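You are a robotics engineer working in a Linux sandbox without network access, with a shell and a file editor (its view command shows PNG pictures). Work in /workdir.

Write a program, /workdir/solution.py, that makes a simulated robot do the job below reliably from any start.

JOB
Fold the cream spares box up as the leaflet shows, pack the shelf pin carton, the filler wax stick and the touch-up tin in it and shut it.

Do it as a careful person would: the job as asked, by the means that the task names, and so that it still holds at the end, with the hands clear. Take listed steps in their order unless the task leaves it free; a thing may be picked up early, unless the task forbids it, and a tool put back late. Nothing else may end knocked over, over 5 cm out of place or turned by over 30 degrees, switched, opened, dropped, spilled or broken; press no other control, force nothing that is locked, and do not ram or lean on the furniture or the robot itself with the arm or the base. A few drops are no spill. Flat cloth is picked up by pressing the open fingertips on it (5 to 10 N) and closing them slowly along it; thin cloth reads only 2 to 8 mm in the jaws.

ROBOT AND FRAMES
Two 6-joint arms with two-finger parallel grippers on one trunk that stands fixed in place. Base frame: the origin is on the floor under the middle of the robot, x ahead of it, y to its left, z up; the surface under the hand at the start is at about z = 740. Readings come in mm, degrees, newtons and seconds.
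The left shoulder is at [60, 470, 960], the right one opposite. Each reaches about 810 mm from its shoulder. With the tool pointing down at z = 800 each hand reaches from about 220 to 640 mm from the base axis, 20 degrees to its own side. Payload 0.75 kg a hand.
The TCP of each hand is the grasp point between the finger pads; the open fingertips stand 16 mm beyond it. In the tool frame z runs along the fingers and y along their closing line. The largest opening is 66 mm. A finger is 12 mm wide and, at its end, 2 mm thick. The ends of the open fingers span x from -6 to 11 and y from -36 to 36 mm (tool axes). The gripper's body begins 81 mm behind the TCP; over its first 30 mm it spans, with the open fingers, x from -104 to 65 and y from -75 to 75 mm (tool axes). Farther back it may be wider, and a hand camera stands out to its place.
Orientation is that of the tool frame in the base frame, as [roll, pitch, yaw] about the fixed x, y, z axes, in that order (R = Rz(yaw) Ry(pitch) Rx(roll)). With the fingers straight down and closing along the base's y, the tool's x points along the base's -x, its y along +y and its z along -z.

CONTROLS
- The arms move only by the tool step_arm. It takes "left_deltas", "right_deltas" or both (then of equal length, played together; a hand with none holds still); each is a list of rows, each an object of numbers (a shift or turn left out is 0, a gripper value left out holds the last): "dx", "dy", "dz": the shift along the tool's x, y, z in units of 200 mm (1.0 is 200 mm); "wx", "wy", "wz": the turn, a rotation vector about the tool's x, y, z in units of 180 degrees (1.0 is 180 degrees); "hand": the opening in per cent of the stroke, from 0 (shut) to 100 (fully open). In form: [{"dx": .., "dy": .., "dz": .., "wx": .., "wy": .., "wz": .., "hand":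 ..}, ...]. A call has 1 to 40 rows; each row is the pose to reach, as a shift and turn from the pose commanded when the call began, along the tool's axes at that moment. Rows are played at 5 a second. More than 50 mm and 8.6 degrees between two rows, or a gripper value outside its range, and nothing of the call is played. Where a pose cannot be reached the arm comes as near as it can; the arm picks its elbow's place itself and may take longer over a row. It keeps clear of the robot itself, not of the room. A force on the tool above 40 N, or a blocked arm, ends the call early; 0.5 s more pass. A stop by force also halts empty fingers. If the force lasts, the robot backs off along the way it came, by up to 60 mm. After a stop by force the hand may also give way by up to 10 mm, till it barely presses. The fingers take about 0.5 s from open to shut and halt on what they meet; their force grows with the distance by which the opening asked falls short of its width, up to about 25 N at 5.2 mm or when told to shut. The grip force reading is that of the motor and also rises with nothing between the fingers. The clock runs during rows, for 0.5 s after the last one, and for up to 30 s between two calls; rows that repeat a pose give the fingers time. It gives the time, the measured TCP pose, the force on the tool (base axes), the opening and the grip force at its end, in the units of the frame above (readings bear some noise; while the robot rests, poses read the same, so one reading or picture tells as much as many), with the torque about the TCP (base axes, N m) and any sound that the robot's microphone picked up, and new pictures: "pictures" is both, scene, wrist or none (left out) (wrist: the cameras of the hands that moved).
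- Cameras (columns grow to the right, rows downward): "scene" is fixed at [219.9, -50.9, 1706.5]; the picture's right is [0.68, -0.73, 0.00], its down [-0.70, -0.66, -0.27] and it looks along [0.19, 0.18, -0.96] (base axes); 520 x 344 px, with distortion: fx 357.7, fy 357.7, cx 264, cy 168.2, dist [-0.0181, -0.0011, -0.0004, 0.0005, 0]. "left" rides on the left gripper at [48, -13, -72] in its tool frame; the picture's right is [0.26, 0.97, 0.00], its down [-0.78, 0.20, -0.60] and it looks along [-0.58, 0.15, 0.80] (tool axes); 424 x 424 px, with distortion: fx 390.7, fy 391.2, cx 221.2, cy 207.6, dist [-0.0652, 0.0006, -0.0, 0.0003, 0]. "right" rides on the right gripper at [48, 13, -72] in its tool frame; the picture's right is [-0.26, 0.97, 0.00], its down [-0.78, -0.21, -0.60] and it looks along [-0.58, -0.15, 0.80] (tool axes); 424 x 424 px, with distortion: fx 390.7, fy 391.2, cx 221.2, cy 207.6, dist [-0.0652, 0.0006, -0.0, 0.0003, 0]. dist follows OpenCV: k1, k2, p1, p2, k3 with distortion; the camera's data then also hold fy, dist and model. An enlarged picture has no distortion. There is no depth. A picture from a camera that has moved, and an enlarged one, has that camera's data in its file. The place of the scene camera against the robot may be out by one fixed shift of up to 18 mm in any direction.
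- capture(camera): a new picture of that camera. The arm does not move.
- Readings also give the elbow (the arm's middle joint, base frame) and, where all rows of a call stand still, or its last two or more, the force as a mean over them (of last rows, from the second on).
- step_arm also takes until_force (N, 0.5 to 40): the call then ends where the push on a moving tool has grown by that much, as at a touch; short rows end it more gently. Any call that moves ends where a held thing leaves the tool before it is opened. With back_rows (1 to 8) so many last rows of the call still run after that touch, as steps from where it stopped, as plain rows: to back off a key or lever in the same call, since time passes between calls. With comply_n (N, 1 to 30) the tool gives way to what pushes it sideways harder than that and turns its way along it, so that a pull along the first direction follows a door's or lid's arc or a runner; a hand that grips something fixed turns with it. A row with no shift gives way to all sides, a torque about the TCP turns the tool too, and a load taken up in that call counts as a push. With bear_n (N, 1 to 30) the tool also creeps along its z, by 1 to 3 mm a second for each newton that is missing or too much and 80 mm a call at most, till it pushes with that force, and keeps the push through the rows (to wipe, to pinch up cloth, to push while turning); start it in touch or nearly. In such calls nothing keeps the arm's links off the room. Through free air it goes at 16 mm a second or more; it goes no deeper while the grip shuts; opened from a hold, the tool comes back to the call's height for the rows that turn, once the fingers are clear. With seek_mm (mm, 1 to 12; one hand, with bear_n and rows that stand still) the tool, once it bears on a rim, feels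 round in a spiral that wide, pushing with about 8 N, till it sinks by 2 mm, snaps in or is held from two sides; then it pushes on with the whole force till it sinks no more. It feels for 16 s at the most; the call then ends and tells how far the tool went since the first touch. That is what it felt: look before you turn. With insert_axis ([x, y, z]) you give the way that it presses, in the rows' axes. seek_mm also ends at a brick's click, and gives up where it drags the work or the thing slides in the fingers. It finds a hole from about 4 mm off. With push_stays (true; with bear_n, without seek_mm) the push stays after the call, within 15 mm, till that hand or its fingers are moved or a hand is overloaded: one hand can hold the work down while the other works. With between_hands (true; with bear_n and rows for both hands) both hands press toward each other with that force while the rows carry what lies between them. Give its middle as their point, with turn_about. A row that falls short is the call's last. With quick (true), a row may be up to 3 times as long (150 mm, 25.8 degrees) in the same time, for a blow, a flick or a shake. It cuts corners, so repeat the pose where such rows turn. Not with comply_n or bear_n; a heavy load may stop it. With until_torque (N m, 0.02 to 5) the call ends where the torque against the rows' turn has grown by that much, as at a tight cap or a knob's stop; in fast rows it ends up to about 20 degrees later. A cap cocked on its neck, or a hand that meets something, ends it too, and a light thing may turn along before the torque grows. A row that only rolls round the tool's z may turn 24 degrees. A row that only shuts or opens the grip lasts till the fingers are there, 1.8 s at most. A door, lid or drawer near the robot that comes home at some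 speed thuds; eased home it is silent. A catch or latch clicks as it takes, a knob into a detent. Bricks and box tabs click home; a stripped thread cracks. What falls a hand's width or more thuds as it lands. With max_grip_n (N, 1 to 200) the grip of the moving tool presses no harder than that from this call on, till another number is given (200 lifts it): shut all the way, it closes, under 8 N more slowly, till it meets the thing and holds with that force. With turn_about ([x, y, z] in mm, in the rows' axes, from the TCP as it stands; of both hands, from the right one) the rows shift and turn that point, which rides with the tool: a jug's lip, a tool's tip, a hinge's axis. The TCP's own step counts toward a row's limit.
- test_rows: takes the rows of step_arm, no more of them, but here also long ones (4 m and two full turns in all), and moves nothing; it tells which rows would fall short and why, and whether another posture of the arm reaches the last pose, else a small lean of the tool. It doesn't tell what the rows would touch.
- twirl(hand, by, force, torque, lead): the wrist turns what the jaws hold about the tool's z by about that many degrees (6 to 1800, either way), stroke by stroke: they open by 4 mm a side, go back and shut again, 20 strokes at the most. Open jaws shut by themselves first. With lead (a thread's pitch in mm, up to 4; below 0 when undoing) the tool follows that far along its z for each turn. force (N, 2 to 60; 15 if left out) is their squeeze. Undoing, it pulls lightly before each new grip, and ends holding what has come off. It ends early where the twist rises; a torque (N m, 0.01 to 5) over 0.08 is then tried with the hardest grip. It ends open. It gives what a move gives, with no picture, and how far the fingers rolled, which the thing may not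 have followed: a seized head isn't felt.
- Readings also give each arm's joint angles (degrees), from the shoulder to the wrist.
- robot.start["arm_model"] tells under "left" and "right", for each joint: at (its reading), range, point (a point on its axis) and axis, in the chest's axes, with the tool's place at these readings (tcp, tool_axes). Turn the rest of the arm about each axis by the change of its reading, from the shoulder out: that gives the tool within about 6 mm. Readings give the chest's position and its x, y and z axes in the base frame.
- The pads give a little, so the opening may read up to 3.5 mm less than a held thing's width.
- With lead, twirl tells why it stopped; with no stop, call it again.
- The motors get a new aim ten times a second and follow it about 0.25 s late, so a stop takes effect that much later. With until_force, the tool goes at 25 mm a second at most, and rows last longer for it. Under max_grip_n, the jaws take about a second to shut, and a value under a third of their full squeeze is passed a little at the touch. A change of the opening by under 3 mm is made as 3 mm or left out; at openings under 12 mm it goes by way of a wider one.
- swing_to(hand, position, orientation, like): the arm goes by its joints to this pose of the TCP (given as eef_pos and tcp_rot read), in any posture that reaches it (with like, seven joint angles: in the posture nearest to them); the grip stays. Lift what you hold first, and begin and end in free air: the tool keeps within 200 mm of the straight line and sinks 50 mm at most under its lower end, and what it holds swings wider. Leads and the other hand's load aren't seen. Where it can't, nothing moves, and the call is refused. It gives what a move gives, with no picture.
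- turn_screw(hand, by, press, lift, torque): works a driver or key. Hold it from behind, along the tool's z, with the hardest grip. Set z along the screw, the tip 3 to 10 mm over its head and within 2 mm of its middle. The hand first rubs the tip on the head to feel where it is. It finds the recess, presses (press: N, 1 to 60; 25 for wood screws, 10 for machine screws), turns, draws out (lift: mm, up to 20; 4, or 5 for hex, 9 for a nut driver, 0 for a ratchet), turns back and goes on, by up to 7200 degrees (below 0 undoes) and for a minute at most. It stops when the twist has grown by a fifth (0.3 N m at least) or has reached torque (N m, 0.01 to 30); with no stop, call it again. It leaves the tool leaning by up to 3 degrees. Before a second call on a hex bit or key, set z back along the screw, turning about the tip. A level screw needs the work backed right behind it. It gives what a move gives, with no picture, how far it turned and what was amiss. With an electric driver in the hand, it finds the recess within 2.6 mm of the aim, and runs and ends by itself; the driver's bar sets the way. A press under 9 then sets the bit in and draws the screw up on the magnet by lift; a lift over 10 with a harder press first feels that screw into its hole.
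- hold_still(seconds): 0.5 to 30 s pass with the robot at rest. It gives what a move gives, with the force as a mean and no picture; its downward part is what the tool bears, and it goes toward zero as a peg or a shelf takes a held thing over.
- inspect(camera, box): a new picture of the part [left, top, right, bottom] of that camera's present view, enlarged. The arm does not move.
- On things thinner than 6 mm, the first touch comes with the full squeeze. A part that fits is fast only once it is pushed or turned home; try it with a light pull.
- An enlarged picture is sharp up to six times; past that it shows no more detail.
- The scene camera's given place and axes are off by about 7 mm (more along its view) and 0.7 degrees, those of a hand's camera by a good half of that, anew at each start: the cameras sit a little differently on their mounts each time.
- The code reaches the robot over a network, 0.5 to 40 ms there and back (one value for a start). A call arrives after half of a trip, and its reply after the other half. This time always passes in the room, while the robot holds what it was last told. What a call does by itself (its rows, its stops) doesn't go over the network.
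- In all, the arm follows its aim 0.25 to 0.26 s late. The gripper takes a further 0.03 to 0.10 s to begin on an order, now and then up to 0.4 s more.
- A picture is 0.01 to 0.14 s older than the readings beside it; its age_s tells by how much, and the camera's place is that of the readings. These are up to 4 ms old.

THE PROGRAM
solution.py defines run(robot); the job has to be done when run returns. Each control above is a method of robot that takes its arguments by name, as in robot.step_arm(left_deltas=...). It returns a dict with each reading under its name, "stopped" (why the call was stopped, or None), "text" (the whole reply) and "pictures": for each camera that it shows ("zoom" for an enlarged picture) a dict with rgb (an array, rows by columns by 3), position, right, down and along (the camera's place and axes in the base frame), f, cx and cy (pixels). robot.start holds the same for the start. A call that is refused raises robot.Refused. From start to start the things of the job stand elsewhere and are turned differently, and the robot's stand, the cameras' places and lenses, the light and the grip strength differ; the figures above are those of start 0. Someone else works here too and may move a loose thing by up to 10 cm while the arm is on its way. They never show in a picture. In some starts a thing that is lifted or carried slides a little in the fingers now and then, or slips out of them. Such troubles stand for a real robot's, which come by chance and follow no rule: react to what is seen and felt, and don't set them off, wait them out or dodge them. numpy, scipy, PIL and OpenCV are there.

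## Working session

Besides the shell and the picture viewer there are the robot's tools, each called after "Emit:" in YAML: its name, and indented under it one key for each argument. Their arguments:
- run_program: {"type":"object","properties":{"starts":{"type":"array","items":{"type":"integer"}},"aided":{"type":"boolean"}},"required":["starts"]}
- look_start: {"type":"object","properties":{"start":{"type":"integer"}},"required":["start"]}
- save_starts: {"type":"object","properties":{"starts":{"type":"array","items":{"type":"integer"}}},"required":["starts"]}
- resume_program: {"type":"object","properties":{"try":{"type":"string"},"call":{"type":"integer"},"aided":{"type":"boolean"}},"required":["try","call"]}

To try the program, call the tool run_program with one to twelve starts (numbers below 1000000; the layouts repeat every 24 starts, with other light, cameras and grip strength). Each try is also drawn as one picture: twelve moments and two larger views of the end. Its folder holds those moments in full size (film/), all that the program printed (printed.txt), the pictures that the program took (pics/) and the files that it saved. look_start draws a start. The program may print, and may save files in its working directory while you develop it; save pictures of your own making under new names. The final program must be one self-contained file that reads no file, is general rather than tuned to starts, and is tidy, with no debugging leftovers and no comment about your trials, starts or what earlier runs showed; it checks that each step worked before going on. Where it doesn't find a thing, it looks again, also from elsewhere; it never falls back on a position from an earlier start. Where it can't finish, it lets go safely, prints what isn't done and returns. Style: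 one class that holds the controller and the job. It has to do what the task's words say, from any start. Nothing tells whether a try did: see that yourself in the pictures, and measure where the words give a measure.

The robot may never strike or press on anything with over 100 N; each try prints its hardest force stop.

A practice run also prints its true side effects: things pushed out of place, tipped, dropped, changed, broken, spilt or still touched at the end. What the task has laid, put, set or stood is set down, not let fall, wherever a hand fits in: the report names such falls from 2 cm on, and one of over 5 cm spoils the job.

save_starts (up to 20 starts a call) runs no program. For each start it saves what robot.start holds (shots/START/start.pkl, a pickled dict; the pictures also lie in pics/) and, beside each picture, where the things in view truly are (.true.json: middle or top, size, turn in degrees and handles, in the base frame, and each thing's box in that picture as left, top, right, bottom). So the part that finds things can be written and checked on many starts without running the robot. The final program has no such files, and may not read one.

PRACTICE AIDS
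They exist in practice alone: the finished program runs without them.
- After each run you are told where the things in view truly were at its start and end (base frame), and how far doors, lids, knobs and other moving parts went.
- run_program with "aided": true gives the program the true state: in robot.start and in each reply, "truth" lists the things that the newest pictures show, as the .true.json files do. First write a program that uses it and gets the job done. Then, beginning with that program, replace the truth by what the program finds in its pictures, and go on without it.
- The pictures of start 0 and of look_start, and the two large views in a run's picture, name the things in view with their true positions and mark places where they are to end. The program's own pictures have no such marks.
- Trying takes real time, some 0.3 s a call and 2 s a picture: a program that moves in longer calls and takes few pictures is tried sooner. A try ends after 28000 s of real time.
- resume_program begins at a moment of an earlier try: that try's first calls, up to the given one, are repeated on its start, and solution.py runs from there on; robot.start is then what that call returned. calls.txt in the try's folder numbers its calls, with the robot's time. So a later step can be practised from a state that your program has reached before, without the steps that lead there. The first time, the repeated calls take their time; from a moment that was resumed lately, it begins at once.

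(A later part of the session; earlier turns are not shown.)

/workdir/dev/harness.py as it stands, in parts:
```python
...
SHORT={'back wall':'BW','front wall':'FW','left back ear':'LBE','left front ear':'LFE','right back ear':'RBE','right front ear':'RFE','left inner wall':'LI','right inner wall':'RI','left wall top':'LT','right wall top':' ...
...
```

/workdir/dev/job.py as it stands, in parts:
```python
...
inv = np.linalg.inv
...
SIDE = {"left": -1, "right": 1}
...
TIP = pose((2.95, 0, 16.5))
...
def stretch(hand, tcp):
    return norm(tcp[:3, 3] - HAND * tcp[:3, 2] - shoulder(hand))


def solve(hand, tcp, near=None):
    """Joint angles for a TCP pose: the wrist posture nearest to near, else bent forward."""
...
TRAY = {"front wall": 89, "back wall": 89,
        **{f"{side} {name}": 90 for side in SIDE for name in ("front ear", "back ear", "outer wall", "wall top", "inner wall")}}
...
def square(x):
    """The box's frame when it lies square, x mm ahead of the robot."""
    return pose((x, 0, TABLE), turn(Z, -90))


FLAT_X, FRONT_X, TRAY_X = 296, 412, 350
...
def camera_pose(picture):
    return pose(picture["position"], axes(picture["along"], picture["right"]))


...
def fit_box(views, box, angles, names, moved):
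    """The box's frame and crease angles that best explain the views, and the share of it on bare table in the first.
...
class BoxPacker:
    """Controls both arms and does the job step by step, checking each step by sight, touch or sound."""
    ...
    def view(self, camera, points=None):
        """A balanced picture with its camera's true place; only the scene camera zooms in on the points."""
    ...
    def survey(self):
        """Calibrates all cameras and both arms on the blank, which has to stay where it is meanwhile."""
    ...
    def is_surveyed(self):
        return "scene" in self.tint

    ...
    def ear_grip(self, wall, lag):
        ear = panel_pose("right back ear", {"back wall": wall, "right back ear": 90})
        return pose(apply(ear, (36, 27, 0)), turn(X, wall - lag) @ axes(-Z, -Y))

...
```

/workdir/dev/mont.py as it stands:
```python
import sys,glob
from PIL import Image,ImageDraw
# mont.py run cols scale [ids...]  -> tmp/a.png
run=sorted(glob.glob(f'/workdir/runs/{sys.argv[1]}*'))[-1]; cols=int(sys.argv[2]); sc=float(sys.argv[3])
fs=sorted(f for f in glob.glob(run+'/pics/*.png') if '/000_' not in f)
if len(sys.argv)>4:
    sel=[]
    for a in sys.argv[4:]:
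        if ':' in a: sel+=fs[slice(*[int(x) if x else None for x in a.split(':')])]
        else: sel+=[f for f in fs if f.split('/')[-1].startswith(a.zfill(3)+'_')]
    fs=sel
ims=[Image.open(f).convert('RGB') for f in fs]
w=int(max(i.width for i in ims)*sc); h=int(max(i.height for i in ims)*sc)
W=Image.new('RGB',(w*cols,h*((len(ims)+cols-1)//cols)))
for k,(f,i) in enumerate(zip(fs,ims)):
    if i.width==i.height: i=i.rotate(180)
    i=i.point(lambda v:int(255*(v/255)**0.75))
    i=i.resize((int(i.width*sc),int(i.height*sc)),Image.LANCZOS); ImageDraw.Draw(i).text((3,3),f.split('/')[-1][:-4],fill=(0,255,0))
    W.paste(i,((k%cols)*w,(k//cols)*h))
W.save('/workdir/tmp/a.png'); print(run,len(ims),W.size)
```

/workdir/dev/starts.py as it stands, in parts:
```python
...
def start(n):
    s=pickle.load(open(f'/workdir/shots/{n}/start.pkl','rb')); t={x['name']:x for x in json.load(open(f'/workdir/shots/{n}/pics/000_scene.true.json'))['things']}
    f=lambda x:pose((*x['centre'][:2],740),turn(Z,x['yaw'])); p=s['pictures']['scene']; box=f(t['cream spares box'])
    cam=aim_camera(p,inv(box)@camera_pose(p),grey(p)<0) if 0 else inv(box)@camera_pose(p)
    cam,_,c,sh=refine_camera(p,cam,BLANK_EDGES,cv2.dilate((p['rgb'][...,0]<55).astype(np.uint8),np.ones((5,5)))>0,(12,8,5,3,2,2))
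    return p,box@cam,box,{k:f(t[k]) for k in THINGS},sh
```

View /workdir/tmp/a.png

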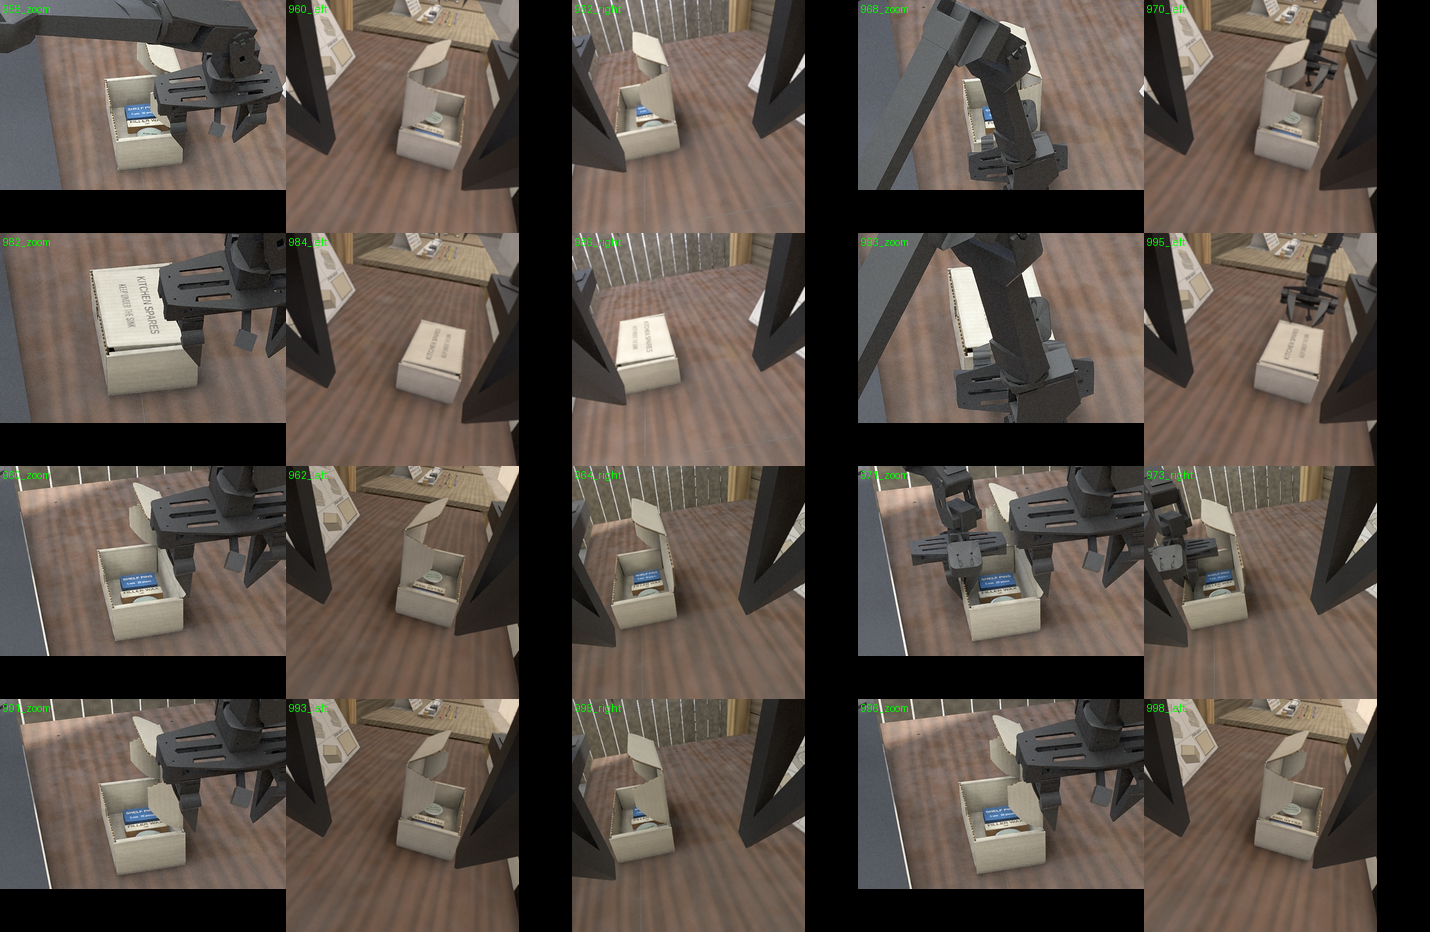

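```bash
cd /workdir && cat dev/parts/1_arm.py | sed -n 1,200p; cat dev/build.sh dev/final.sh; ls runs/082_start2422/pics | grep png | sort -n | head -40 | tr '\n' ' '; ls runs | tr '\n' ' ' | tail -c 1500
```

```text
"""Folds the spares box from its flat blank, packs the carton, the wax stick and the tin in it, and shuts it.

Units are mm, degrees and newtons; poses are 4 x 4 matrices. The box's frame lies under the middle of its base,
with u to its right, v toward its lid and w up.
"""
import re
from contextlib import contextmanager, suppress
from functools import partial
from itertools import combinations, product

import cv2
import numpy as np
from scipy.ndimage import map_coordinates
from scipy.optimize import least_squares
from scipy.spatial import cKDTree
from scipy.spatial.transform import Rotation

inv = np.linalg.inv
norm = np.linalg.norm
SIDE = {"left": -1, "right": 1}
OTHER = {"left": "right", "right": "left"}
TABLE = 740.0
CARD = 2.8
X, Y, Z = np.eye(3)


def vec(*values):
    return np.array(values, float)


def unit(v):
    return np.asarray(v, float) / norm(v)


def turn(axis, degrees):
    x, y, z = unit(axis)
    k = np.array([[0, -z, y], [z, 0, -x], [-y, x, 0]])
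    a = np.radians(degrees)
    return np.eye(3) + np.sin(a) * k + (1 - np.cos(a)) * k @ k


def rotvec(matrix):
    return Rotation.from_matrix(matrix).as_rotvec(degrees=True)


def axes(z, x):
    """The rotation with this z axis whose x axis lies nearest to x."""
    z = unit(z)
    x = unit(np.asarray(x, float) - z * np.dot(x, z))
    return np.c_[x, np.cross(z, x), z]


def pose(position=(0, 0, 0), rotation=np.eye(3)):
    t = np.eye(4)
    t[:3, :3], t[:3, 3] = rotation, position
    return t


def apply(t, points):
    return np.asarray(points, float) @ t[:3, :3].T + t[:3, 3]


def nudge(t, step):
    """t shifted (mm) and turned (degrees) in its own axes."""
    return t @ pose(step[:3], Rotation.from_rotvec(step[3:], degrees=True).as_matrix())


def blend(a, b, share):
    spin = Rotation.from_rotvec(share * rotvec(a[:3, :3].T @ b[:3, :3]), degrees=True)
    return pose(a[:3, 3] + share * (b[:3, 3] - a[:3, 3]), a[:3, :3] @ spin.as_matrix())


def lattice(low, high, step):
    lines = [np.linspace(a, b, int(np.ceil((b - a) / step)) + 1) for a, b in zip(low, high)]
    return np.stack(np.meshgrid(*lines), -1).reshape(-1, 3)


def within(outline, points):
    """Which points lie inside the polygon, seen along z."""
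    a, b, p = outline[:, None, :2], np.roll(outline, -1, 0)[:, None, :2], points[None, :, :2]
    spans = (a[..., 1] > p[..., 1]) != (b[..., 1] > p[..., 1])
    crossing = a[..., 0] + (p[..., 1] - a[..., 1]) * (b[..., 0] - a[..., 0]) / (b[..., 1] - a[..., 1] + 1e-9)
    return (spans & (p[..., 0] < crossing)).sum(0) % 2 == 1


# ---- arm
TIP = pose((2.95, 0, 16.5))
FLANGE = np.array([[0, 0, 1], [0, 1, 0], [-1, 0, 0.0]])
UPPER, FORE, HAND = vec(59.55, 0, 300), 300.0, 199.7
JOINT_LOW = vec(-175, -104, 2, -175, -105, -175)
JOINT_HIGH = vec(175, 70, 178, 175, 126, 175)
# How far each joint yields to its own weight, to friction and to a load: degrees, or degrees per N m.
SAG = vec(0, 0.16, 0.18, 0.9, 0.55, 0)
STICTION = vec(0.24, 0.1, 0.16, 0.12, 0.14, 0.33)
LOAD_STICTION = vec(0, 0.095, 0.085, 0, 0, 0)
SOFTNESS = vec(0.67, 0.235, 0.225, 0.8, 0.62, 4.0)
# How far off these may be: the joints' readings, the hand camera's place and turn, the tilt of the arm's foot.
ARM_ERRORS = vec(1.5, 0.5, 0.7, 3, 3, 3, 6, 6, 8, 0.4, 0.4, 0.4, 0.4, 0.4)


def shoulder(hand):
    return vec(60, -470 * SIDE[hand], 960)


def linkage(hand, joints):
    """The TCP's pose, and a point and the axis of each joint."""
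    g = SIDE[hand]
    s = shoulder(hand)
    r1 = turn(Z, g * joints[0])
    r2 = r1 @ turn(Y, joints[1])
    r3 = r2 @ turn(Y, joints[2] - 90)
    r4 = r3 @ turn(X, g * joints[3])
    r5 = r4 @ turn(Y, joints[4])
    r6 = r5 @ turn(X, g * joints[5])
    elbow = s + r2 @ UPPER
    wrist = elbow + FORE * r3[:, 0]
    return (pose(wrist + HAND * r6[:, 0], r6 @ FLANGE),
            np.array([s, s, elbow, wrist, wrist, wrist]),
            np.array([g * Z, r1[:, 1], r1[:, 1], g * r3[:, 0], r4[:, 1], g * r5[:, 0]]))


def forward(hand, joints):
    return linkage(hand, joints)[0]


def stretch(hand, tcp):
    return norm(tcp[:3, 3] - HAND * tcp[:3, 2] - shoulder(hand))


def solve(hand, tcp, near=None):
    """Joint angles for a TCP pose: the wrist posture nearest to near, else bent forward."""
    g = SIDE[hand]
    w = tcp[:3, 3] - HAND * tcp[:3, 2] - shoulder(hand)
    upper, crank = norm(UPPER), np.arctan2(UPPER[0], UPPER[2])
    bend = np.arccos(np.clip((w @ w - upper ** 2 - FORE ** 2) / (2 * upper * FORE), -1, 1))
    lean = np.arctan2(norm(w[:2]), w[2]) - np.arctan2(FORE * np.sin(bend), upper + FORE * np.cos(bend))
    q1, q2, q3 = np.degrees([np.arctan2(w[1], w[0]), lean - crank, bend + crank])
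    m = (turn(Z, q1) @ turn(Y, q2 + q3 - 90)).T @ tcp[:3, :3] @ FLANGE.T
    options = [np.r_[g * q1, q2, q3, np.degrees([g * np.arctan2(f * m[1, 0], -f * m[2, 0]),
                                                 f * np.arccos(np.clip(m[0, 0], -1, 1)),
                                                 g * np.arctan2(f * m[0, 1], f * m[0, 2])])] for f in (1, -1)]
    if near is None:
        return options[0]
    return min(options, key=lambda q: norm((q - near + 180) % 360 - 180))


def weight_torque(hand, joints):
    """The torque that the arm's own weight puts on each joint."""
    tcp, points, joint_axes = linkage(hand, joints)
    torque = np.zeros(6)
    for mass, centre, count in ((0.75, apply(tcp, (-12, 0, -125)), 6), (0.75, (points[2] + points[3]) / 2, 3),
                                (0.8, 0.3 * points[1] + 0.7 * points[2], 2)):
        torque[:count] += (joint_axes * np.cross(centre - points, -9.81e-3 * mass * Z)).sum(1)[:count]
    return torque


def point(heading, elevation, roll=0.0):
    """Tool axes: fingers pointing along heading (degrees from u) and down by elevation; at roll 0 the camera is underneath."""
    return turn(Z, heading) @ turn(Y, elevation - 90) @ axes(-Z, -X) @ turn(Z, roll)


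def lean(hand, heading, elevation, roll=0.0):
    """Tool axes as point gives them for the left hand, mirrored for the right."""
    return point(heading, elevation, roll) if hand == "left" else point(180 - heading, elevation, -roll)


def delta(step, opening):
    values = np.r_[step[:3, 3] / 200, rotvec(step[:3, :3]) / 180, np.clip(opening / 0.66, 0, 100)]
    return dict(zip(("dx", "dy", "dz", "wx", "wy", "wz", "hand"), values.tolist()))


def finger_corner(opening, finger, depth, across, outer):
    """A point on one of a finger's four long edges, depth mm behind its end, in the tool frame."""
    return vec(2.95 + across * (5.1 + 0.264 * depth),
               finger * (opening / 2 + 0.16 + (1.1 + 0.225 * depth if outer else 0.052 * depth)), 16.5 - depth)


def finger_edges(opening):
    rows = []
    for finger in (-1, 1):
        for across, outer, dark in ((-1, False, X), (1, True, -finger * Y)):
            for depth in np.linspace(2, 22, 8):
                point = finger_corner(opening, finger, depth, across, outer)
                rows.append([point, unit(finger_corner(opening, finger, 0, across, outer) - point), dark])
        rows += [[finger_corner(opening, finger, 0, across, False), X, -Z] for across in np.linspace(-0.7, 0.7, 5)]
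    return np.array(rows)


def finger_points(opening, depths=(0, 1, 2, 3)):
    """Points on the edges of both fingers at these depths behind their ends, from the fingertips' frame."""
    return np.array([finger_corner(opening + 1.0 * outer, finger, depth, across, outer) - TIP[:3, 3]
                     for finger in (-1, 1) for across in (-1, 1) for outer in (0, 1) for depth in depths])


def standing(place, rotation, opening=0.0):
    """The fingertip pose whose lowest point is as high as place."""
    return pose(place - Z * (finger_points(opening) @ rotation[2]).min(), rotation)


GRIPPER_BODY = np.vstack([lattice((-21, -75, -128), (15, 75, -85), 12), lattice((-107, -28, -142), (62, 28, -92), 12),
#!/bin/bash
cd /workdir/dev && cat parts/[1-8]_*.py > job.py && python3 -c "import job"
#!/bin/bash
cd /workdir/dev && ./build.sh && python3 - <<'PY'
import re
s=open('job.py').read()
s=re.sub(r'\n\n    def log\(self, \*a\):  # DEV\n.*# DEV\n.*# DEV\n','\n',s)
s=''.join(l for l in s.splitlines(True) if '# DEV' not in l)
open('../solution.py','w').write(s)
PY
cd /workdir && python3 -c "import solution" && wc -l solution.py
000_left.png 000_right.png 000_scene.png 004_scene.png 005_zoom.png 008_left.png 012_left.png 015_left.png 019_left.png 022_left.png 026_left.png 029_left.png 033_left.png 038_right.png 041_right.png 045_right.png 048_right.png 052_right.png 055_right.png 059_right.png 062_right.png 066_scene.png 067_zoom.png 073_zoom.png 075_left.png 077_right.png 081_zoom.png 082_zoom.png 085_left.png 090_left.png 095_left.png 100_left.png 110_zoom.png 111_zoom.png 114_left.png 119_left.png 123_left.png 133_zoom.png 134_zoom.png 140_zoom.png 18 047_start18 048_start18 049_start18 050_start18 051_start18 052_start0 052_start1 052_start14 052_start19 052_start2 052_start20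 052_start5 052_start9 053_start0 053_start1 053_start12 053_start13 053_start19 053_start2 053_start22 053_start8 054_start0 054_start1 054_start12 054_start13 054_start19 054_start2 054_start22 054_start8 055_start1 056_start1 057_start10 057_start13 057_start2 057_start3 057_start4 057_start6 057_start7 057_start8 058_start3 059_start1 059_start11 059_start15 059_start16 059_start17 059_start18 059_start19 059_start21 059_start22 059_start23 059_start29 059_start33 060_start240 060_start242 060_start243 060_start244 060_start246 060_start247 060_start248 060_start250 060_start252 060_start253 060_start254 060_start260 061_start250 061_start254 062_start250 064_start250 065_start250 066_start250 067_start250 068_start250 069_start250 070_start250 071_start250 072_start250 073_start250 074_start250 075_start250 076_start250 077_start250 078_start250 079_start265 079_start269 079_start273 079_start275 079_start279 079_start280 079_start281 079_start282 079_start283 079_start285 079_start286 079_start287 080_start1200 080_start1202 080_start1203 080_start1204 080_start1206 080_start1207 080_start1208 080_start1210 080_start1212 080_start1213 080_start1214 080_start1220 081_start1213 082_start2401 082_start2405 082_start2409 082_start2411 082_start2415 082_start2416 082_start2417 082_start2418 082_start2419 082_start2421 082_start2422 082_start2423 
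```

```bash
cd /workdir/dev && cat > replay.py <<'EOF'
"""Offline replay of the vision of an unaided run from its saved pictures."""
import sys,glob,json,pickle,os
sys.path.insert(0,'/workdir/dev')
from job import *
from harness import SHORT
def load(f):
    p=json.load(open(f[:-3]+'json')); p['rgb']=cv2.imread(f)[...,::-1].copy(); p['name']=f.split('/')[-1][:-4]; return p
def files(d): return sorted(glob.glob(d+'/pics/*.png'),key=lambda f:int(f.split('/')[-1].split('_')[0]))
class Fake:
    class Refused(Exception): pass
class Replay(BoxPacker):
    def __init__(s,d):
        s.fs=files(d); st=int(d.split('start')[-1]); r=Fake(); r.start=pickle.load(open(f'/workdir/shots/{st%24}/start.pkl','rb'))
        super().__init__(r); s.nominal=dict(s.mount); s.q=s.fs[3:]; c=d+'/cal.pkl'
        if os.path.exists(c): s.__dict__.update(pickle.load(open(c,'rb'))); return
        while not s.is_surveyed():
            try: s.survey()
            except Failed as e: print(d,e)
        pickle.dump({k:getattr(s,k) for k in('box','offset','tilt','mount','tint','scene_fix','q')},open(c,'wb'))
    def park(s,h): pass
    def look(s,camera,points=None):
        p=s.last=load(s.q.pop(0)); assert p['name'].split('_')[1] in((camera,) if camera in SIDE else('scene','zoom')),(camera,p['name']); return p
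    def joints(s,h): return solve(h,camera_pose(s.last)@inv(s.nominal[h]))
    def opening(s,h): return 66
    def photograph_blank(s,h):
        o=[]
        while h in s.q[0].split('/')[-1]: p=s.look(h); o.append((s.joints(h),p))
        return o
    def groups(s):
        G=[]
        for f in s.fs:
            n=int(f.split('/')[-1].split('_')[0])
            if 'zoom' in f: G.append([f]); n0=n
            elif G and n-n0<=4 and 'scene' not in f: G[-1].append(f)
        return G
    def views(s,g):
        s.q=list(g); return [s.view({'zoom':'scene'}.get(c,c)) for c in[f[:-4].split('_')[-1] for f in g]]
def runs(pat='0[678][0-9]'): return [d for d in sorted(glob.glob(f'/workdir/runs/{pat}_*')) if d.split('/')[-1][:3] in('060','079','080','082') or int(d.split('/')[-1][:3])>82]
EOF
cat > t_lid.py <<'EOF'
from replay import *
from multiprocessing import Pool
np.set_printoptions(precision=0,suppress=True,linewidth=220)
F="lid","tuck flap","left lid wing","right lid wing"
def one(d):
    t=open(d+'/printed.txt').read()
    if 'Stopped' in t and 'lid in.' not in t.split('Not done')[0] and 'lid shut.' not in t.split('Not done')[0]: return d,'-'
    s=Replay(d); G=s.groups(); i=max(k for k,g in enumerate(G) if len(g)==2)
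    while len(G[i-2])==2: i-=2
    a={**s.angles,**TRAY,'tuck flap':62,F[2]:92,F[3]:92}
    b,a,_=fit_box(s.views(G[i-1]),square(TRAY_X),a,F,False); out=[]
    for g in G[i:i+6]:
        b,a,m=fit_box(s.views(g),b,a,F if len(g)==3 else (),False)
        if len(g)==2: a.update({'lid':80,'tuck flap':95}); out.append('|')
        else: out+=[np.array([a[n] for n in F])]
    return d,*out,b[:2,3]
if __name__=='__main__':
    for o in Pool(2).imap(one,runs(sys.argv[1])): print(o[0][14:],*o[1:],flush=True)
EOF
ls ../shots | wc -l; OMP_NUM_THREADS=1 timeout 570 python3 t_lid.py '08[02]'
```

```text
26
080_start1200 | [92. 92. 88. 83.] [92. 92. 88. 68.] [92. 94. 88. 84.] [349.   4.]
080_start1202 | [ 90.  97.  66. 144.] [ 90.  97.  66. 144.] [ 92.  97.  66. 144.] [346.   6.]
080_start1203 | [ 89. 106.  64.  91.] [ 89. 106.  64.  91.] [ 90. 106.  62.  91.] [350.   2.]
080_start1204 | [ 89. 103.  66.  92.] [ 89. 103.  66.  92.] [ 90. 101.  66.  92.] [352.   3.]
080_start1206 | [ 90. 102.  90.  92.] | [92. 99. 78. 70.] [347.   5.]
080_start1207 | [90. 99. 84. 85.] | [92. 96. 84. 85.] [344.   9.]
080_start1208 | [ 90. 101.  76.  60.] [ 90. 103.  80.  60.] [344.   3.]
080_start1210 | [87. 98. 77. 80.] [87. 98. 76. 80.] [90. 95. 76. 70.] [349.  -4.]
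080_start1212 | [ 0. 62. 92. 91.] | [ 0. 62. 92. 91.] | [87. 99. 76. 70.] [348.   1.]
080_start1213 | [ 0. 62. 91. 92.] | [ 0. 61. 91. 90.] | [49. 54. 90. 90.] [371.  -3.]
080_start1214 | [ 0. 60. 94. 92.] | [ 0. 61. 94. 92.] | [ 92. 194.  88.  85.] [348.   1.]
080_start1220 | [90. 94. 76. 68.] [90. 95. 76. 67.] [92. 90. 75. 82.] [346.   7.]
082_start2401 | [89. 93. 59. 90.] [90. 92. 58. 86.] [90. 92. 58. 86.] [351.   2.]
082_start2405 | [90. 99. 66. 90.] [90. 99. 66. 90.] [90. 99. 66. 90.] [349.   2.]
082_start2409 | [ 80. 104. 100.  76.] [ 80. 104. 100.  74.] [ 92. 127. 102.  68.] [346.   4.]
082_start2411 | [ 90. 106.  90. 130.] [ 90. 106.  90. 142.] [ 92. 103.  80.  83.] [346.   1.]
082_start2415 | [90. 95. 88. 68.] [90. 95. 75. 68.] [90. 94. 75. 68.] [347.   8.]
082_start2416 | [ 90.  94.  82. 142.] [90. 94. 76. 64.] [90. 93. 76. 64.] [346.  -1.]
082_start2417 | [ 90. 102.  70.  89.] [ 90. 102.  69.  89.] [ 90. 101.  69.  89.] [351.   4.]
082_start2418 | [ 91. 100.  90.  84.] [ 91. 100.  90.  84.] [ 92. 100.  90.  65.] [346.   6.]
082_start2419 | [92. 94. 35. 32.] [344.  -0.]
082_start2421 | [90. 96. 70. 73.] [90. 96. 70. 73.] [90. 96. 69. 84.] [338.  -3.]
082_start2422 | [90. 96. 34. 53.] | [92. 94. 34. 52.] | [92. 94. 34. 27.] [344.   1.]
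082_start2423 | [ 91. 106.  88.  85.] [92. 95. 88. 85.] [92. 97. 88. 85.] [342.  -0.]
```

```bash
cd /workdir; awk '{printf "%s:%s:%s ", $1,$2,substr($4,1,4)}' runs/082_start2421/calls.txt | tr ' ' '\n' | sed -n '440,580p' | tr '\n' ' '; echo; echo; ls runs/082_start2421/pics | grep png | sort -n | tr '\n' ' ' | sed 's/.png//g' | cut -c 900-2200
```

```text
440:643.7:step 441:645.1:swin 442:646.2:step 443:648.9:step 444:650.9:swin 445:652.0:step 446:652.0:insp 447:653.1:hold 448:653.1:capt 449:654.2:hold 450:654.2:capt 451:657.0:insp 452:658.1:hold 453:658.1:capt 454:659.2:hold 455:659.2:capt 456:663.3:swin 457:664.6:step 458:667.0:step 459:668.9:step 460:670.4:step 461:670.5:insp 462:671.5:hold 463:671.6:capt 464:674.7:swin 465:676.1:step 466:677.2:step 467:678.4:step 468:683.7:step 469:692.2:hold 470:694.4:step 471:695.3:step 472:696.9:step 473:698.8:step 474:699.6:step 475:703.5:step 476:704.9:swin 477:706.0:step 478:708.6:step 479:710.6:swin 480:711.7:step 481:711.8:insp 482:712.8:hold 483:712.9:capt 484:713.9:hold 485:714.0:capt 486:716.6:insp 487:717.6:hold 488:717.6:capt 489:718.7:hold 490:718.7:capt 491:722.3:swin 492:723.9:step 493:725.1:step 494:726.2:step 495:727.2:step 496:728.7:step 497:729.7:step 498:732.2:step 499:734.4:swin 500:735.3:step 501:735.4:insp 502:736.4:hold 503:736.4:capt 504:737.5:hold 505:737.5:capt 506:739.0:insp 507:740.1:hold 508:740.1:capt 509:741.2:hold 510:741.2:capt 511:745.8:swin 512:747.6:step 513:749.7:step 514:751.9:step 515:753.4:step 516:755.4:swin 517:756.3:step 518:756.3:insp 519:757.4:hold 520:757.4:capt 521:759.5:step 522:760.8:step 523:761.8:step 524:763.3:step 525:766.4:step 526:772.9:hold 527:774.4:step 528:776.4:step 529:776.4:insp 530:777.5:hold 531:777.5:capt 532:780.3:step 533:781.4:step 534:785.2:step 535:793.7:hold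 536:795.8:step 537:796.7:step 538:799.2:step 539:800.4:step 540:805.7:step 541:807.0:step 542:808.1:step 543:809.0:step 544:812.6:step 545:812.6:insp 546:821.3:step 547:823.3:step 548:831.8:step 549:832.5:step 550:833.7:step 551:834.8:step 552:835.9:hold 553:837.6:step 554:839.4:step 555:840.0:step 556:840.7:swin 557:841.5:step 558:842.4:step 559:845.2:step 560:848.2:swin 561:849.3:step 562:850.1:step 563:851.1:step 564:854.0:step 565:855.5:swin 566:856.6:step 567:856.6:insp 568:857.7:hold 569:857.7:capt 570:858.8:hold 571:858.8:capt 572:863.9:swin 573:865.7:step 574:867.8:step 575:869.7:step 576:871.3:step 577:873.8:step 578:875.0:step 579:879.9:step 580:881.3:step 

4_right 395_zoom 397_left 399_right 408_zoom 410_left 419_zoom 421_left 431_zoom 433_left 440_zoom 442_left 455_zoom 457_left 459_right 460_zoom 462_left 465_right 471_zoom 473_left 492_zoom 494_left 496_right 497_zoom 499_left 501_right 508_zoom 510_right 529_zoom 531_left 533_right 534_zoom 536_left 538_right 549_zoom 551_left 553_right 554_zoom 556_left 559_right 567_zoom 569_left 578_zoom 580_left 595_zoom 619_zoom 621_left 623_right 637_zoom 639_left 666_zoom 668_left 670_right 671_zoom 673_left 675_right 684_zoom 686_right 695_zoom 697_right 704_zoom 729_zoom 731_left 733_right 734_zoom 736_left 738_right 739_zoom 742_left 744_right 745_zoom 749_left 752_left 765_zoom 767_left 769_right 770_zoom 771_zoom 773_left 775_right 776_zoom 780_left 786_left 789_left 804_zoom 806_left 808_right 809_zoom 810_zoom 812_left 814_right 815_zoom 819_right 822_right 836_zoom 838_left 840_right 841_zoom 842_zoom 844_left 846_right 847_zoom 849_left 851_right 858_zoom 860_left 879_zoom 881_left 883_right 884_zoom 886_left 888_right 895_zoom 897_left 914_zoom 916_left 918_right 919_zoom 921_left 923_right 931_zoom 933_right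 950_zoom 952_left 954_right 955_zoom 957_left 959_right 960_zoom 962_left 964_right 970_zoom 972_left 985_zoom 987_left 989_right 990_zoom 992_left 994_right 1004_zoom 1006
```

```bash
cd /workdir && python3 dev/mont.py 082_start2421 3 0.9 595 619 621 623 637 666; cat dev/peek2.py; cat dev/res_side.py; sed -n '545,560p' runs/082_start2421/calls.txt
```

```text
/workdir/runs/082_start2421 6 (1404, 762)
def run(robot):
    for c in ('scene','left','right'):
        r=robot.capture(camera=c)
    print({k:robot.start[k] for k in ('left_eef_pos','left_force','left_gripper_width','right_eef_pos','right_force')})
    robot.inspect(camera='scene',box=[170,100,370,240])
import sys; sys.path.insert(0,'/workdir/dev')
from harness import *
class H(Harness):
    stop_after=15; tries=1
    def move(s,h,*w,grip=None,push=None,**k):
        if len(w)>6 and where(1) in('roll_side','pinch_side'):
            for i in range(0,len(w),3): super().move(h,*w[i:i+3],grip=grip[i:i+3] if np.ndim(grip) else grip,push=None if push is None else push[i:i+3],**k)
        else: super().move(h,*w,grip=grip,push=push,**k)
    def prep(s):
        s.call('capture',camera='scene'); s.box=s.true_box(); s.angles.update(s.known); s.pressed={'left'}; s.step=14; s.clicks=0
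        for h in SIDE:
            s.grip[h]=0. if s.opening(h)<12 else s.opening(h)
            if h=='left' and s.tip(h)[2,3]<10: s.push[h]=-18*Z; s.goal[h]=s.tcp(h)@TIP; s.aim[h]=next(s.aims(h,[(s.goal[h],s.push[h],0)]))[0]
            else: s.take_aim(h,s.tcp(h)@TIP)
    def go(s):
        s.prep(); z=s.tip('right')[2,3]
        if z>150: s.angles.update(TRAY); return s.work()
        if z>50: s.roll_side('right')
        s.pinch_side('right'); s.seat_side('right')
def run(robot):
    h=H(robot); h.main(h.go)
545 812.6 s inspect
546 821.3 s step_arm
547 823.3 s step_arm
548 831.8 s step_arm
549 832.5 s step_arm
550 833.7 s step_arm
551 834.8 s step_arm
552 835.9 s hold_still
553 837.6 s step_arm
554 839.4 s step_arm
555 840.0 s step_arm
556 840.7 s swing_to
557 841.5 s step_arm
558 842.4 s step_arm
559 845.2 s step_arm
560 848.2 s swing_to
```

View /workdir/tmp/a.png

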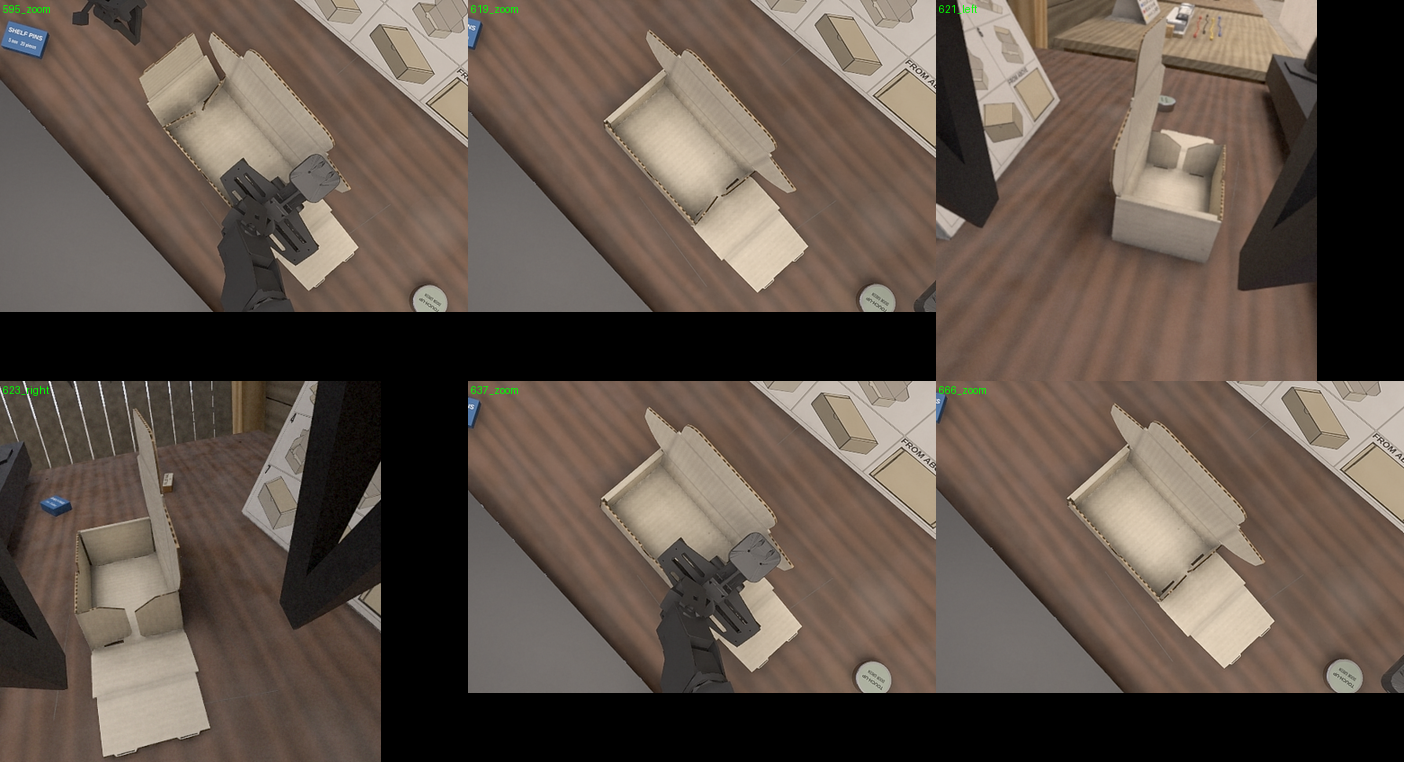

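```bash
cd /workdir && grep -h "fold_side/lift_back_wall " runs/05[479]_*/log.txt | cut -c1-170 | head -24; python3 - <<'EOF'
import sys; sys.path.insert(0,'dev')
from job import *
np.set_printoptions(precision=0,suppress=True)
for w,l in((44,54),(88,54),(88,60),(87,46)):
    t=square(TRAY_X)@BoxPacker.ear_grip(None,w,l); print(w,l,solve('right',t@inv(TIP)),stretch('right',t@inv(TIP)))
EOF
python3 dev/mont.py 082_start2419 3 0.9 $(ls runs/082_start2419/pics | grep png | sort -n | sed 's/_.*//' | awk '$1>630 && $1<760' | head -0) >/dev/null; ls runs/082_start2419/pics | grep png | sort -n | awk -F_ '$1>600 && $1<790' | tr '\n' ' '
```

```text
[544 818s]  . fold_side/lift_back_wall r [90.3 19.5 29.7] e [0.4 0.6 0.1] F [ 1  0 12] w 2.1 BW=87 BOXMOVE [-0.3  1.8] -0.97 tilt 0
[592 862s]  . fold_side/lift_back_wall r [91.3 18.5 27.8] e [ 1.4 -0.4 -1.9] F [ 1 -1 13] w 1.9 BW=86 BOXMOVE [0.4 2.2] -2.24 tilt 0
[639 956s]  . fold_side/lift_back_wall r [88.8 18.4 29.2] e [-1.1 -0.6 -0.4] F [-2  1 12] w 1.9 BW=50
[673 1019s]  . fold_side/lift_back_wall r [90.9 18.2 28.6] e [ 1.  -0.7 -1.1] F [ 0 -1 14] w 1.9 BW=86 BOXMOVE [1.3 3. ] -2.63 tilt 0
[606 880s]  . fold_side/lift_back_wall r [91.9 18.3 27.7] e [ 2.  -0.7 -1.9] F [ 1 -1 13] w 1.9 BW=86 BOXMOVE [0.6 1.1] -1.03 tilt 0
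[501 735s]  . fold_side/lift_back_wall r [90.  19.6 28.3] e [ 0.1  0.7 -1.3] F [ 1 -1 12] w 1.9 BW=87
[548 831s]  . fold_side/lift_back_wall r [84.7 19.3 39.2] e [-5.2  0.4  9.5] F [ 4 -5 23] w 1.9 RBE=93 BW=88 BOXMOVE [-3.1  0.9] 2.3 tilt 0
[581 892s]  . fold_side/lift_back_wall r [85.8 18.2 38.6] e [-4.1 -0.8  9. ] F [ 4 -6 22] w 1.9 RBE=94 BW=90 BOXMOVE [-2.3  0.9] 1.97 tilt 0
[604 836s]  . fold_side/lift_back_wall r [92.6 18.8 28.4] e [ 2.7 -0.2 -1.3] F [-1  1 10] w 1.9 RBE=89 BW=85 BOXMOVE [1.  2.2] -2.12 tilt 0
[620 867s]  . fold_side/lift_back_wall r [91.8 19.3 28.7] e [ 1.9  0.3 -0.9] F [ 0  0 14] w 1.9 BW=87 BOXMOVE [0.6 1.2] -1.5 tilt 0
[628 956s]  . fold_side/lift_back_wall r [91.3 19.3 29.2] e [ 1.4  0.4 -0.5] F [-1 -1 11] w 1.9 RBE=89 BW=87 BOXMOVE [0.4 1.8] -2.24 tilt 0
[595 884s]  . fold_side/lift_back_wall r [92.7 18.2 27.3] e [ 2.8 -0.8 -2.3] F [ 1  0 11] w 1.8 RBE=89 BW=86 BOXMOVE [1.  1.2] -2.04 tilt 0
[537 806s]  . fold_side/lift_back_wall r [91.  19.1 28.5] e [ 1.1  0.1 -1.1] F [ 1  1 13] w 1.8 BW=88 BOXMOVE [-0.   1.2] -1.44 tilt 0
[538 806s]  . fold_side/lift_back_wall r [91.4 18.8 28.1] e [ 1.5 -0.2 -1.5] F [ 0 -1 12] w 1.9 BW=87 BOXMOVE [0.3 0.8] -0.85 tilt 0
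[634 913s]  . fold_side/lift_back_wall r [90.4 19.1 29.7] e [0.5 0.1 0.1] F [ 1 -1 14] w 1.9 BW=87 BOXMOVE [-0.2  0.7] -0.82 tilt 0
[553 816s]  . fold_side/lift_back_wall r [91.3 19.  29.2] e [ 1.4  0.1 -0.5] F [ 0  0 12] w 1.8 BW=87
[568 830s]  . fold_side/lift_back_wall r [91.5 18.3 29.1] e [ 1.6 -0.7 -0.6] F [ 0  0 13] w 1.9 BW=87
[508 752s]  . fold_side/lift_back_wall r [90.7 18.9 28.4] e [ 0.8 -0.1 -1.2] F [ 1 -1 12] w 2.2 BW=88
[530 798s]  . fold_side/lift_back_wall r [91.1 19.2 28.7] e [ 1.2  0.2 -0.9] F [-1  0 12] w 1.8 BW=88 BOXMOVE [-0.3  1.2] -1.48 tilt 0
[587 883s]  . fold_side/lift_back_wall r [90.4 19.1 28.9] e [ 0.5  0.1 -0.8] F [-1  1 12] w 1.8 BW=87
[578 838s]  . fold_side/lift_back_wall r [90.8 19.4 29.1] e [ 0.9  0.4 -0.6] F [ 1 -1 14] w 1.9 BW=87 BOXMOVE [-0.3  1.2] -1.47 tilt 0
[609 875s]  . fold_side/lift_back_wall r [91.2 19.3 27.5] e [ 1.3  0.4 -2.1] F [ 0  1 12] w 2.1 BW=87
[593 844s]  . fold_side/lift_back_wall r [91.  19.5 28.3] e [ 1.1  0.5 -1.4] F [-3  1 13] w 2.1 BW=86 BOXMOVE [0.7 1.2] -0.76 tilt 0
[503 748s]  . fold_side/lift_back_wall r [91.  18.4 28.4] e [ 1.1 -0.6 -1.3] F [ 0 -2 14] w 2.0 BW=87 BOXMOVE [0.2 0.7] -0.92 tilt 0
44 54 [45. 48. 66.  7. 74. 43.] 538.044164805358
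88 54 [ 63.  35. 102. -53.  39. 105.] 425.2772066438719
88 60 [ 61.  35. 100. -41.  39.  92.] 434.29107903731375
87 46 [ 66.  36. 104. -65.  41. 118.] 417.05182788348014
601_right.png 602_zoom.png 604_left.png 606_right.png 614_zoom.png 616_left.png 626_zoom.png 628_left.png 643_zoom.png 670_zoom.png 672_left.png 674_right.png 675_zoom.png 677_left.png 679_right.png 687_zoom.png 689_right.png 699_zoom.png 701_right.png 708_zoom.png 709_zoom.png 726_zoom.png 728_left.png 730_right.png 731_zoom.png 733_left.png 735_right.png 741_zoom.png 743_right.png 744_zoom.png 746_right.png 771_zoom.png 773_left.png 775_right.png 776_zoom.png 778_left.png 780_right.png 781_zoom.png 784_left.png 786_right.png 787_zoom.png 
```

```bash
cd /workdir && grep "fold_side/lift_back_wall " runs/05[479]_*/log.txt | awk -F'F \\[' '{split($2,a,"]"); n=split(a[1],b," "); if (b[n]>16) print}' | cut -c1-200; python3 dev/mont.py 082_start2419 3 0.9 699 708 709 726 730 744; cat > solution.py <<'EOF'
def run(robot):
    print({k:robot.start[k] for k in ('left_eef_pos','left_force','left_gripper_width','right_eef_pos','right_tcp_rot','right_force','right_wrist_torque','right_gripper_width','right_joint angles')})
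    for c in ('scene','left','right'):
        r=robot.capture(camera=c)
    robot.inspect(camera='scene',box=[170,100,370,240])
EOF
```

```text
runs/054_start13/log.txt:[548 831s]  . fold_side/lift_back_wall r [84.7 19.3 39.2] e [-5.2  0.4  9.5] F [ 4 -5 23] w 1.9 RBE=93 BW=88 BOXMOVE [-3.1  0.9] 2.3 tilt 0
runs/054_start13/log.txt:[581 892s]  . fold_side/lift_back_wall r [85.8 18.2 38.6] e [-4.1 -0.8  9. ] F [ 4 -6 22] w 1.9 RBE=94 BW=90 BOXMOVE [-2.3  0.9] 1.97 tilt 0
/workdir/runs/082_start2419 6 (1404, 762)
```

View /workdir/tmp/a.png

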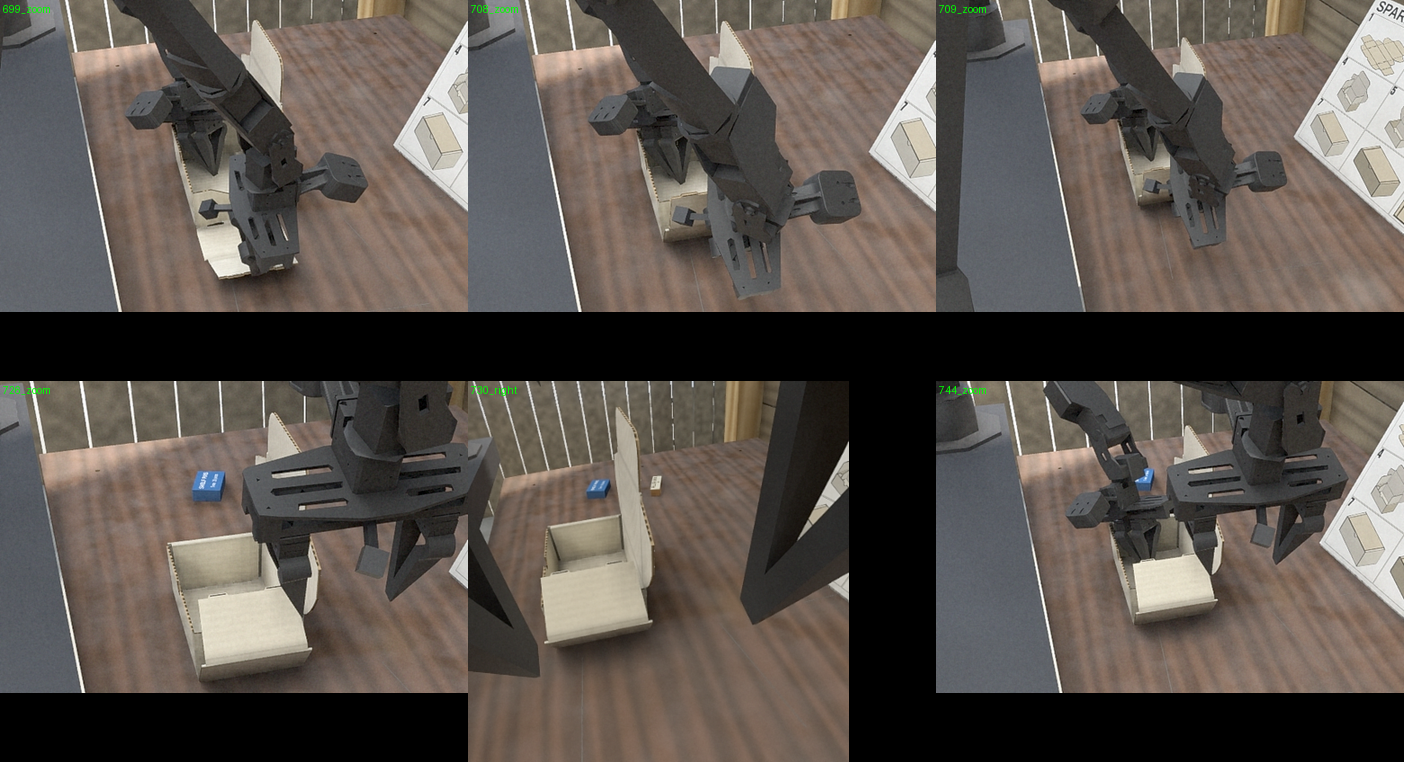

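Emit:
resume_program:
  try: "082_start2421"
  call: 545
  aided: true

```text
start 2421: the program ran to its end; ended at 813 s after 4 calls; force stops 0; side effects: sp box right back ear is still touched; picture: runs/083_start2421/film.png
truly, at the start (base frame, mm): cream spares box middle [298.0, 11.0, 741.0], turned -67.0 degrees; shelf pin carton middle [244.0, 342.0, 749.0], turned -59.0 degrees; cream spares box inside top [301.0, 13.0, 743.0], turned -67.0 degrees; filler wax stick middle [484.0, 272.0, 748.0], turned 101.0 degrees; touch-up tin middle [423.0, -237.0, 750.0], turned -69.0 degrees; cream spares box right outer wall middle [346.0, -103.0, 741.0], turned to -0.0 degrees (shut 90.0, open 0.0); cream spares box right back ear middle [418.0, -62.0, 741.0], turned to 0.0 degrees (shut 90.0, open 0.0); cream spares box back wall middle [376.0, 44.0, 741.0], turned to -0.0 degrees (shut 90.0, open 0.0); cream spares box right wall top middle [359.0, -135.0, 741.0], turned to 0.0 degrees (shut 90.0, open 0.0); cream spares box right front ear middle [265.0, -126.0, 741.0], turned to -0.0 degrees (shut 90.0, open 0.0); cream spares box right inner wall middle [371.0, -165.0, 741.0], turned to 0.0 degrees (shut 90.0, open 0.0); cream spares box front wall middle [220.0, -21.0, 741.0], turned to 0.0 degrees (shut 90.0, open 0.0); cream spares box right lid wing middle [493.0, -20.0, 741.0], turned to 0.0 degrees (shut 90.0, open 0.0); cream spares box lid middle [452.0, 76.0, 741.0], turned to -0.0 degrees (shut 90.0, open 0.0); cream spares box left back ear middle [331.0, 148.0, 741.0], turned to 0.0 degrees (shut 90.0, open 0.0); cream spares box left outer wall middle [250.0, 125.0, 741.0], turned to -0.0 degrees (shut 90.0, open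 0.0)
truly, at the end (base frame, mm): cream spares box middle [356.0, 3.0, 742.0], turned -93.0 degrees; shelf pin carton middle [244.0, 342.0, 749.0], turned -59.0 degrees; cream spares box inside top [360.0, 2.0, 743.0], turned -93.0 degrees; filler wax stick middle [490.0, 343.0, 748.0], turned 74.0 degrees; touch-up tin middle [411.0, -340.0, 750.0], turned 102.0 degrees; cream spares box right back ear middle [383.0, -89.0, 771.0], turned to 89.7 degrees (shut 90.0, open 0.0); cream spares box right front ear middle [318.0, -82.0, 773.0], turned to 98.5 degrees (shut 90.0, open 0.0); cream spares box right outer wall middle [350.0, -121.0, 742.0], turned to 0.5 degrees (shut 90.0, open 0.0); cream spares box left inner wall middle [363.0, 148.0, 823.0], turned to 12.1 degrees (shut 90.0, open 0.0); cream spares box right wall top middle [349.0, -155.0, 742.0], turned to 0.2 degrees (shut 90.0, open 0.0); cream spares box right lid wing middle [409.0, -104.0, 855.0], turned to 0.0 degrees (shut 90.0, open 0.0); cream spares box left wall top middle [362.0, 136.0, 792.0], turned to 6.2 degrees (shut 90.0, open 0.0); cream spares box back wall middle [411.0, 0.0, 772.0], turned to 88.3 degrees (shut 90.0, open 0.0); cream spares box right inner wall middle [347.0, -188.0, 742.0], turned to -0.0 degrees (shut 90.0, open 0.0); cream spares box front wall middle [299.0, 5.0, 772.0], turned to 83.8 degrees (shut 90.0, open 0.0); cream spares box left outer wall middle [361.0, 115.0, 765.0], turned to 51.0 degrees (shut 90.0, open 0.0)
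truly, parts that move: cream spares box right outer wall turns from 90 (shut) to 0 (open) degrees: -0 at the start, -0 to 0.5 on the way, 0.5 at the end; cream spares box right back ear turns from 90 (shut) to 0 (open) degrees: 0 at the start, -0.1 to 172 on the way, 89.7 at the end; cream spares box back wall turns from 90 (shut) to 0 (open) degrees: -0 at the start, -0 to 88.3 on the way, 88.3 at the end; cream spares box right wall top turns from 90 (shut) to 0 (open) degrees: 0 at the start, 0 to 0.3 on the way, 0.2 at the end; cream spares box right front ear turns from 90 (shut) to 0 (open) degrees: -0 at the start, -27.9 to 166 on the way, 98.5 at the end; cream spares box right inner wall turns from 90 (shut) to 0 (open) degrees: 0 at the start, 0 to 0 on the way, -0 at the end; cream spares box front wall turns from 90 (shut) to 0 (open) degrees: 0 at the start, 0 to 146.9 on the way, 83.8 at the end; cream spares box right lid wing turns from 90 (shut) to 0 (open) degrees: 0 at the start, 0 to 0 on the way, 0 at the end
{'left_eef_pos': [350.9, 218.9, 817.7], 'left_force': [2.5, -1.7, -3.1], 'left_gripper_width': 0.0, 'right_eef_pos': [363.2, -82.3, 785.6], 'right_tcp_rot': [-179.4, 35.1, -178.8], 'right_force': [0.3, -0.1, 13.0], 'right_wrist_torque': [0.04, -0.24, -0.04], 'right_gripper_width': 1.7, 'right_joint angles': [64.1, 36.1, 0.0, 100.5, -53.8, 39.8, 104.6]}
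```

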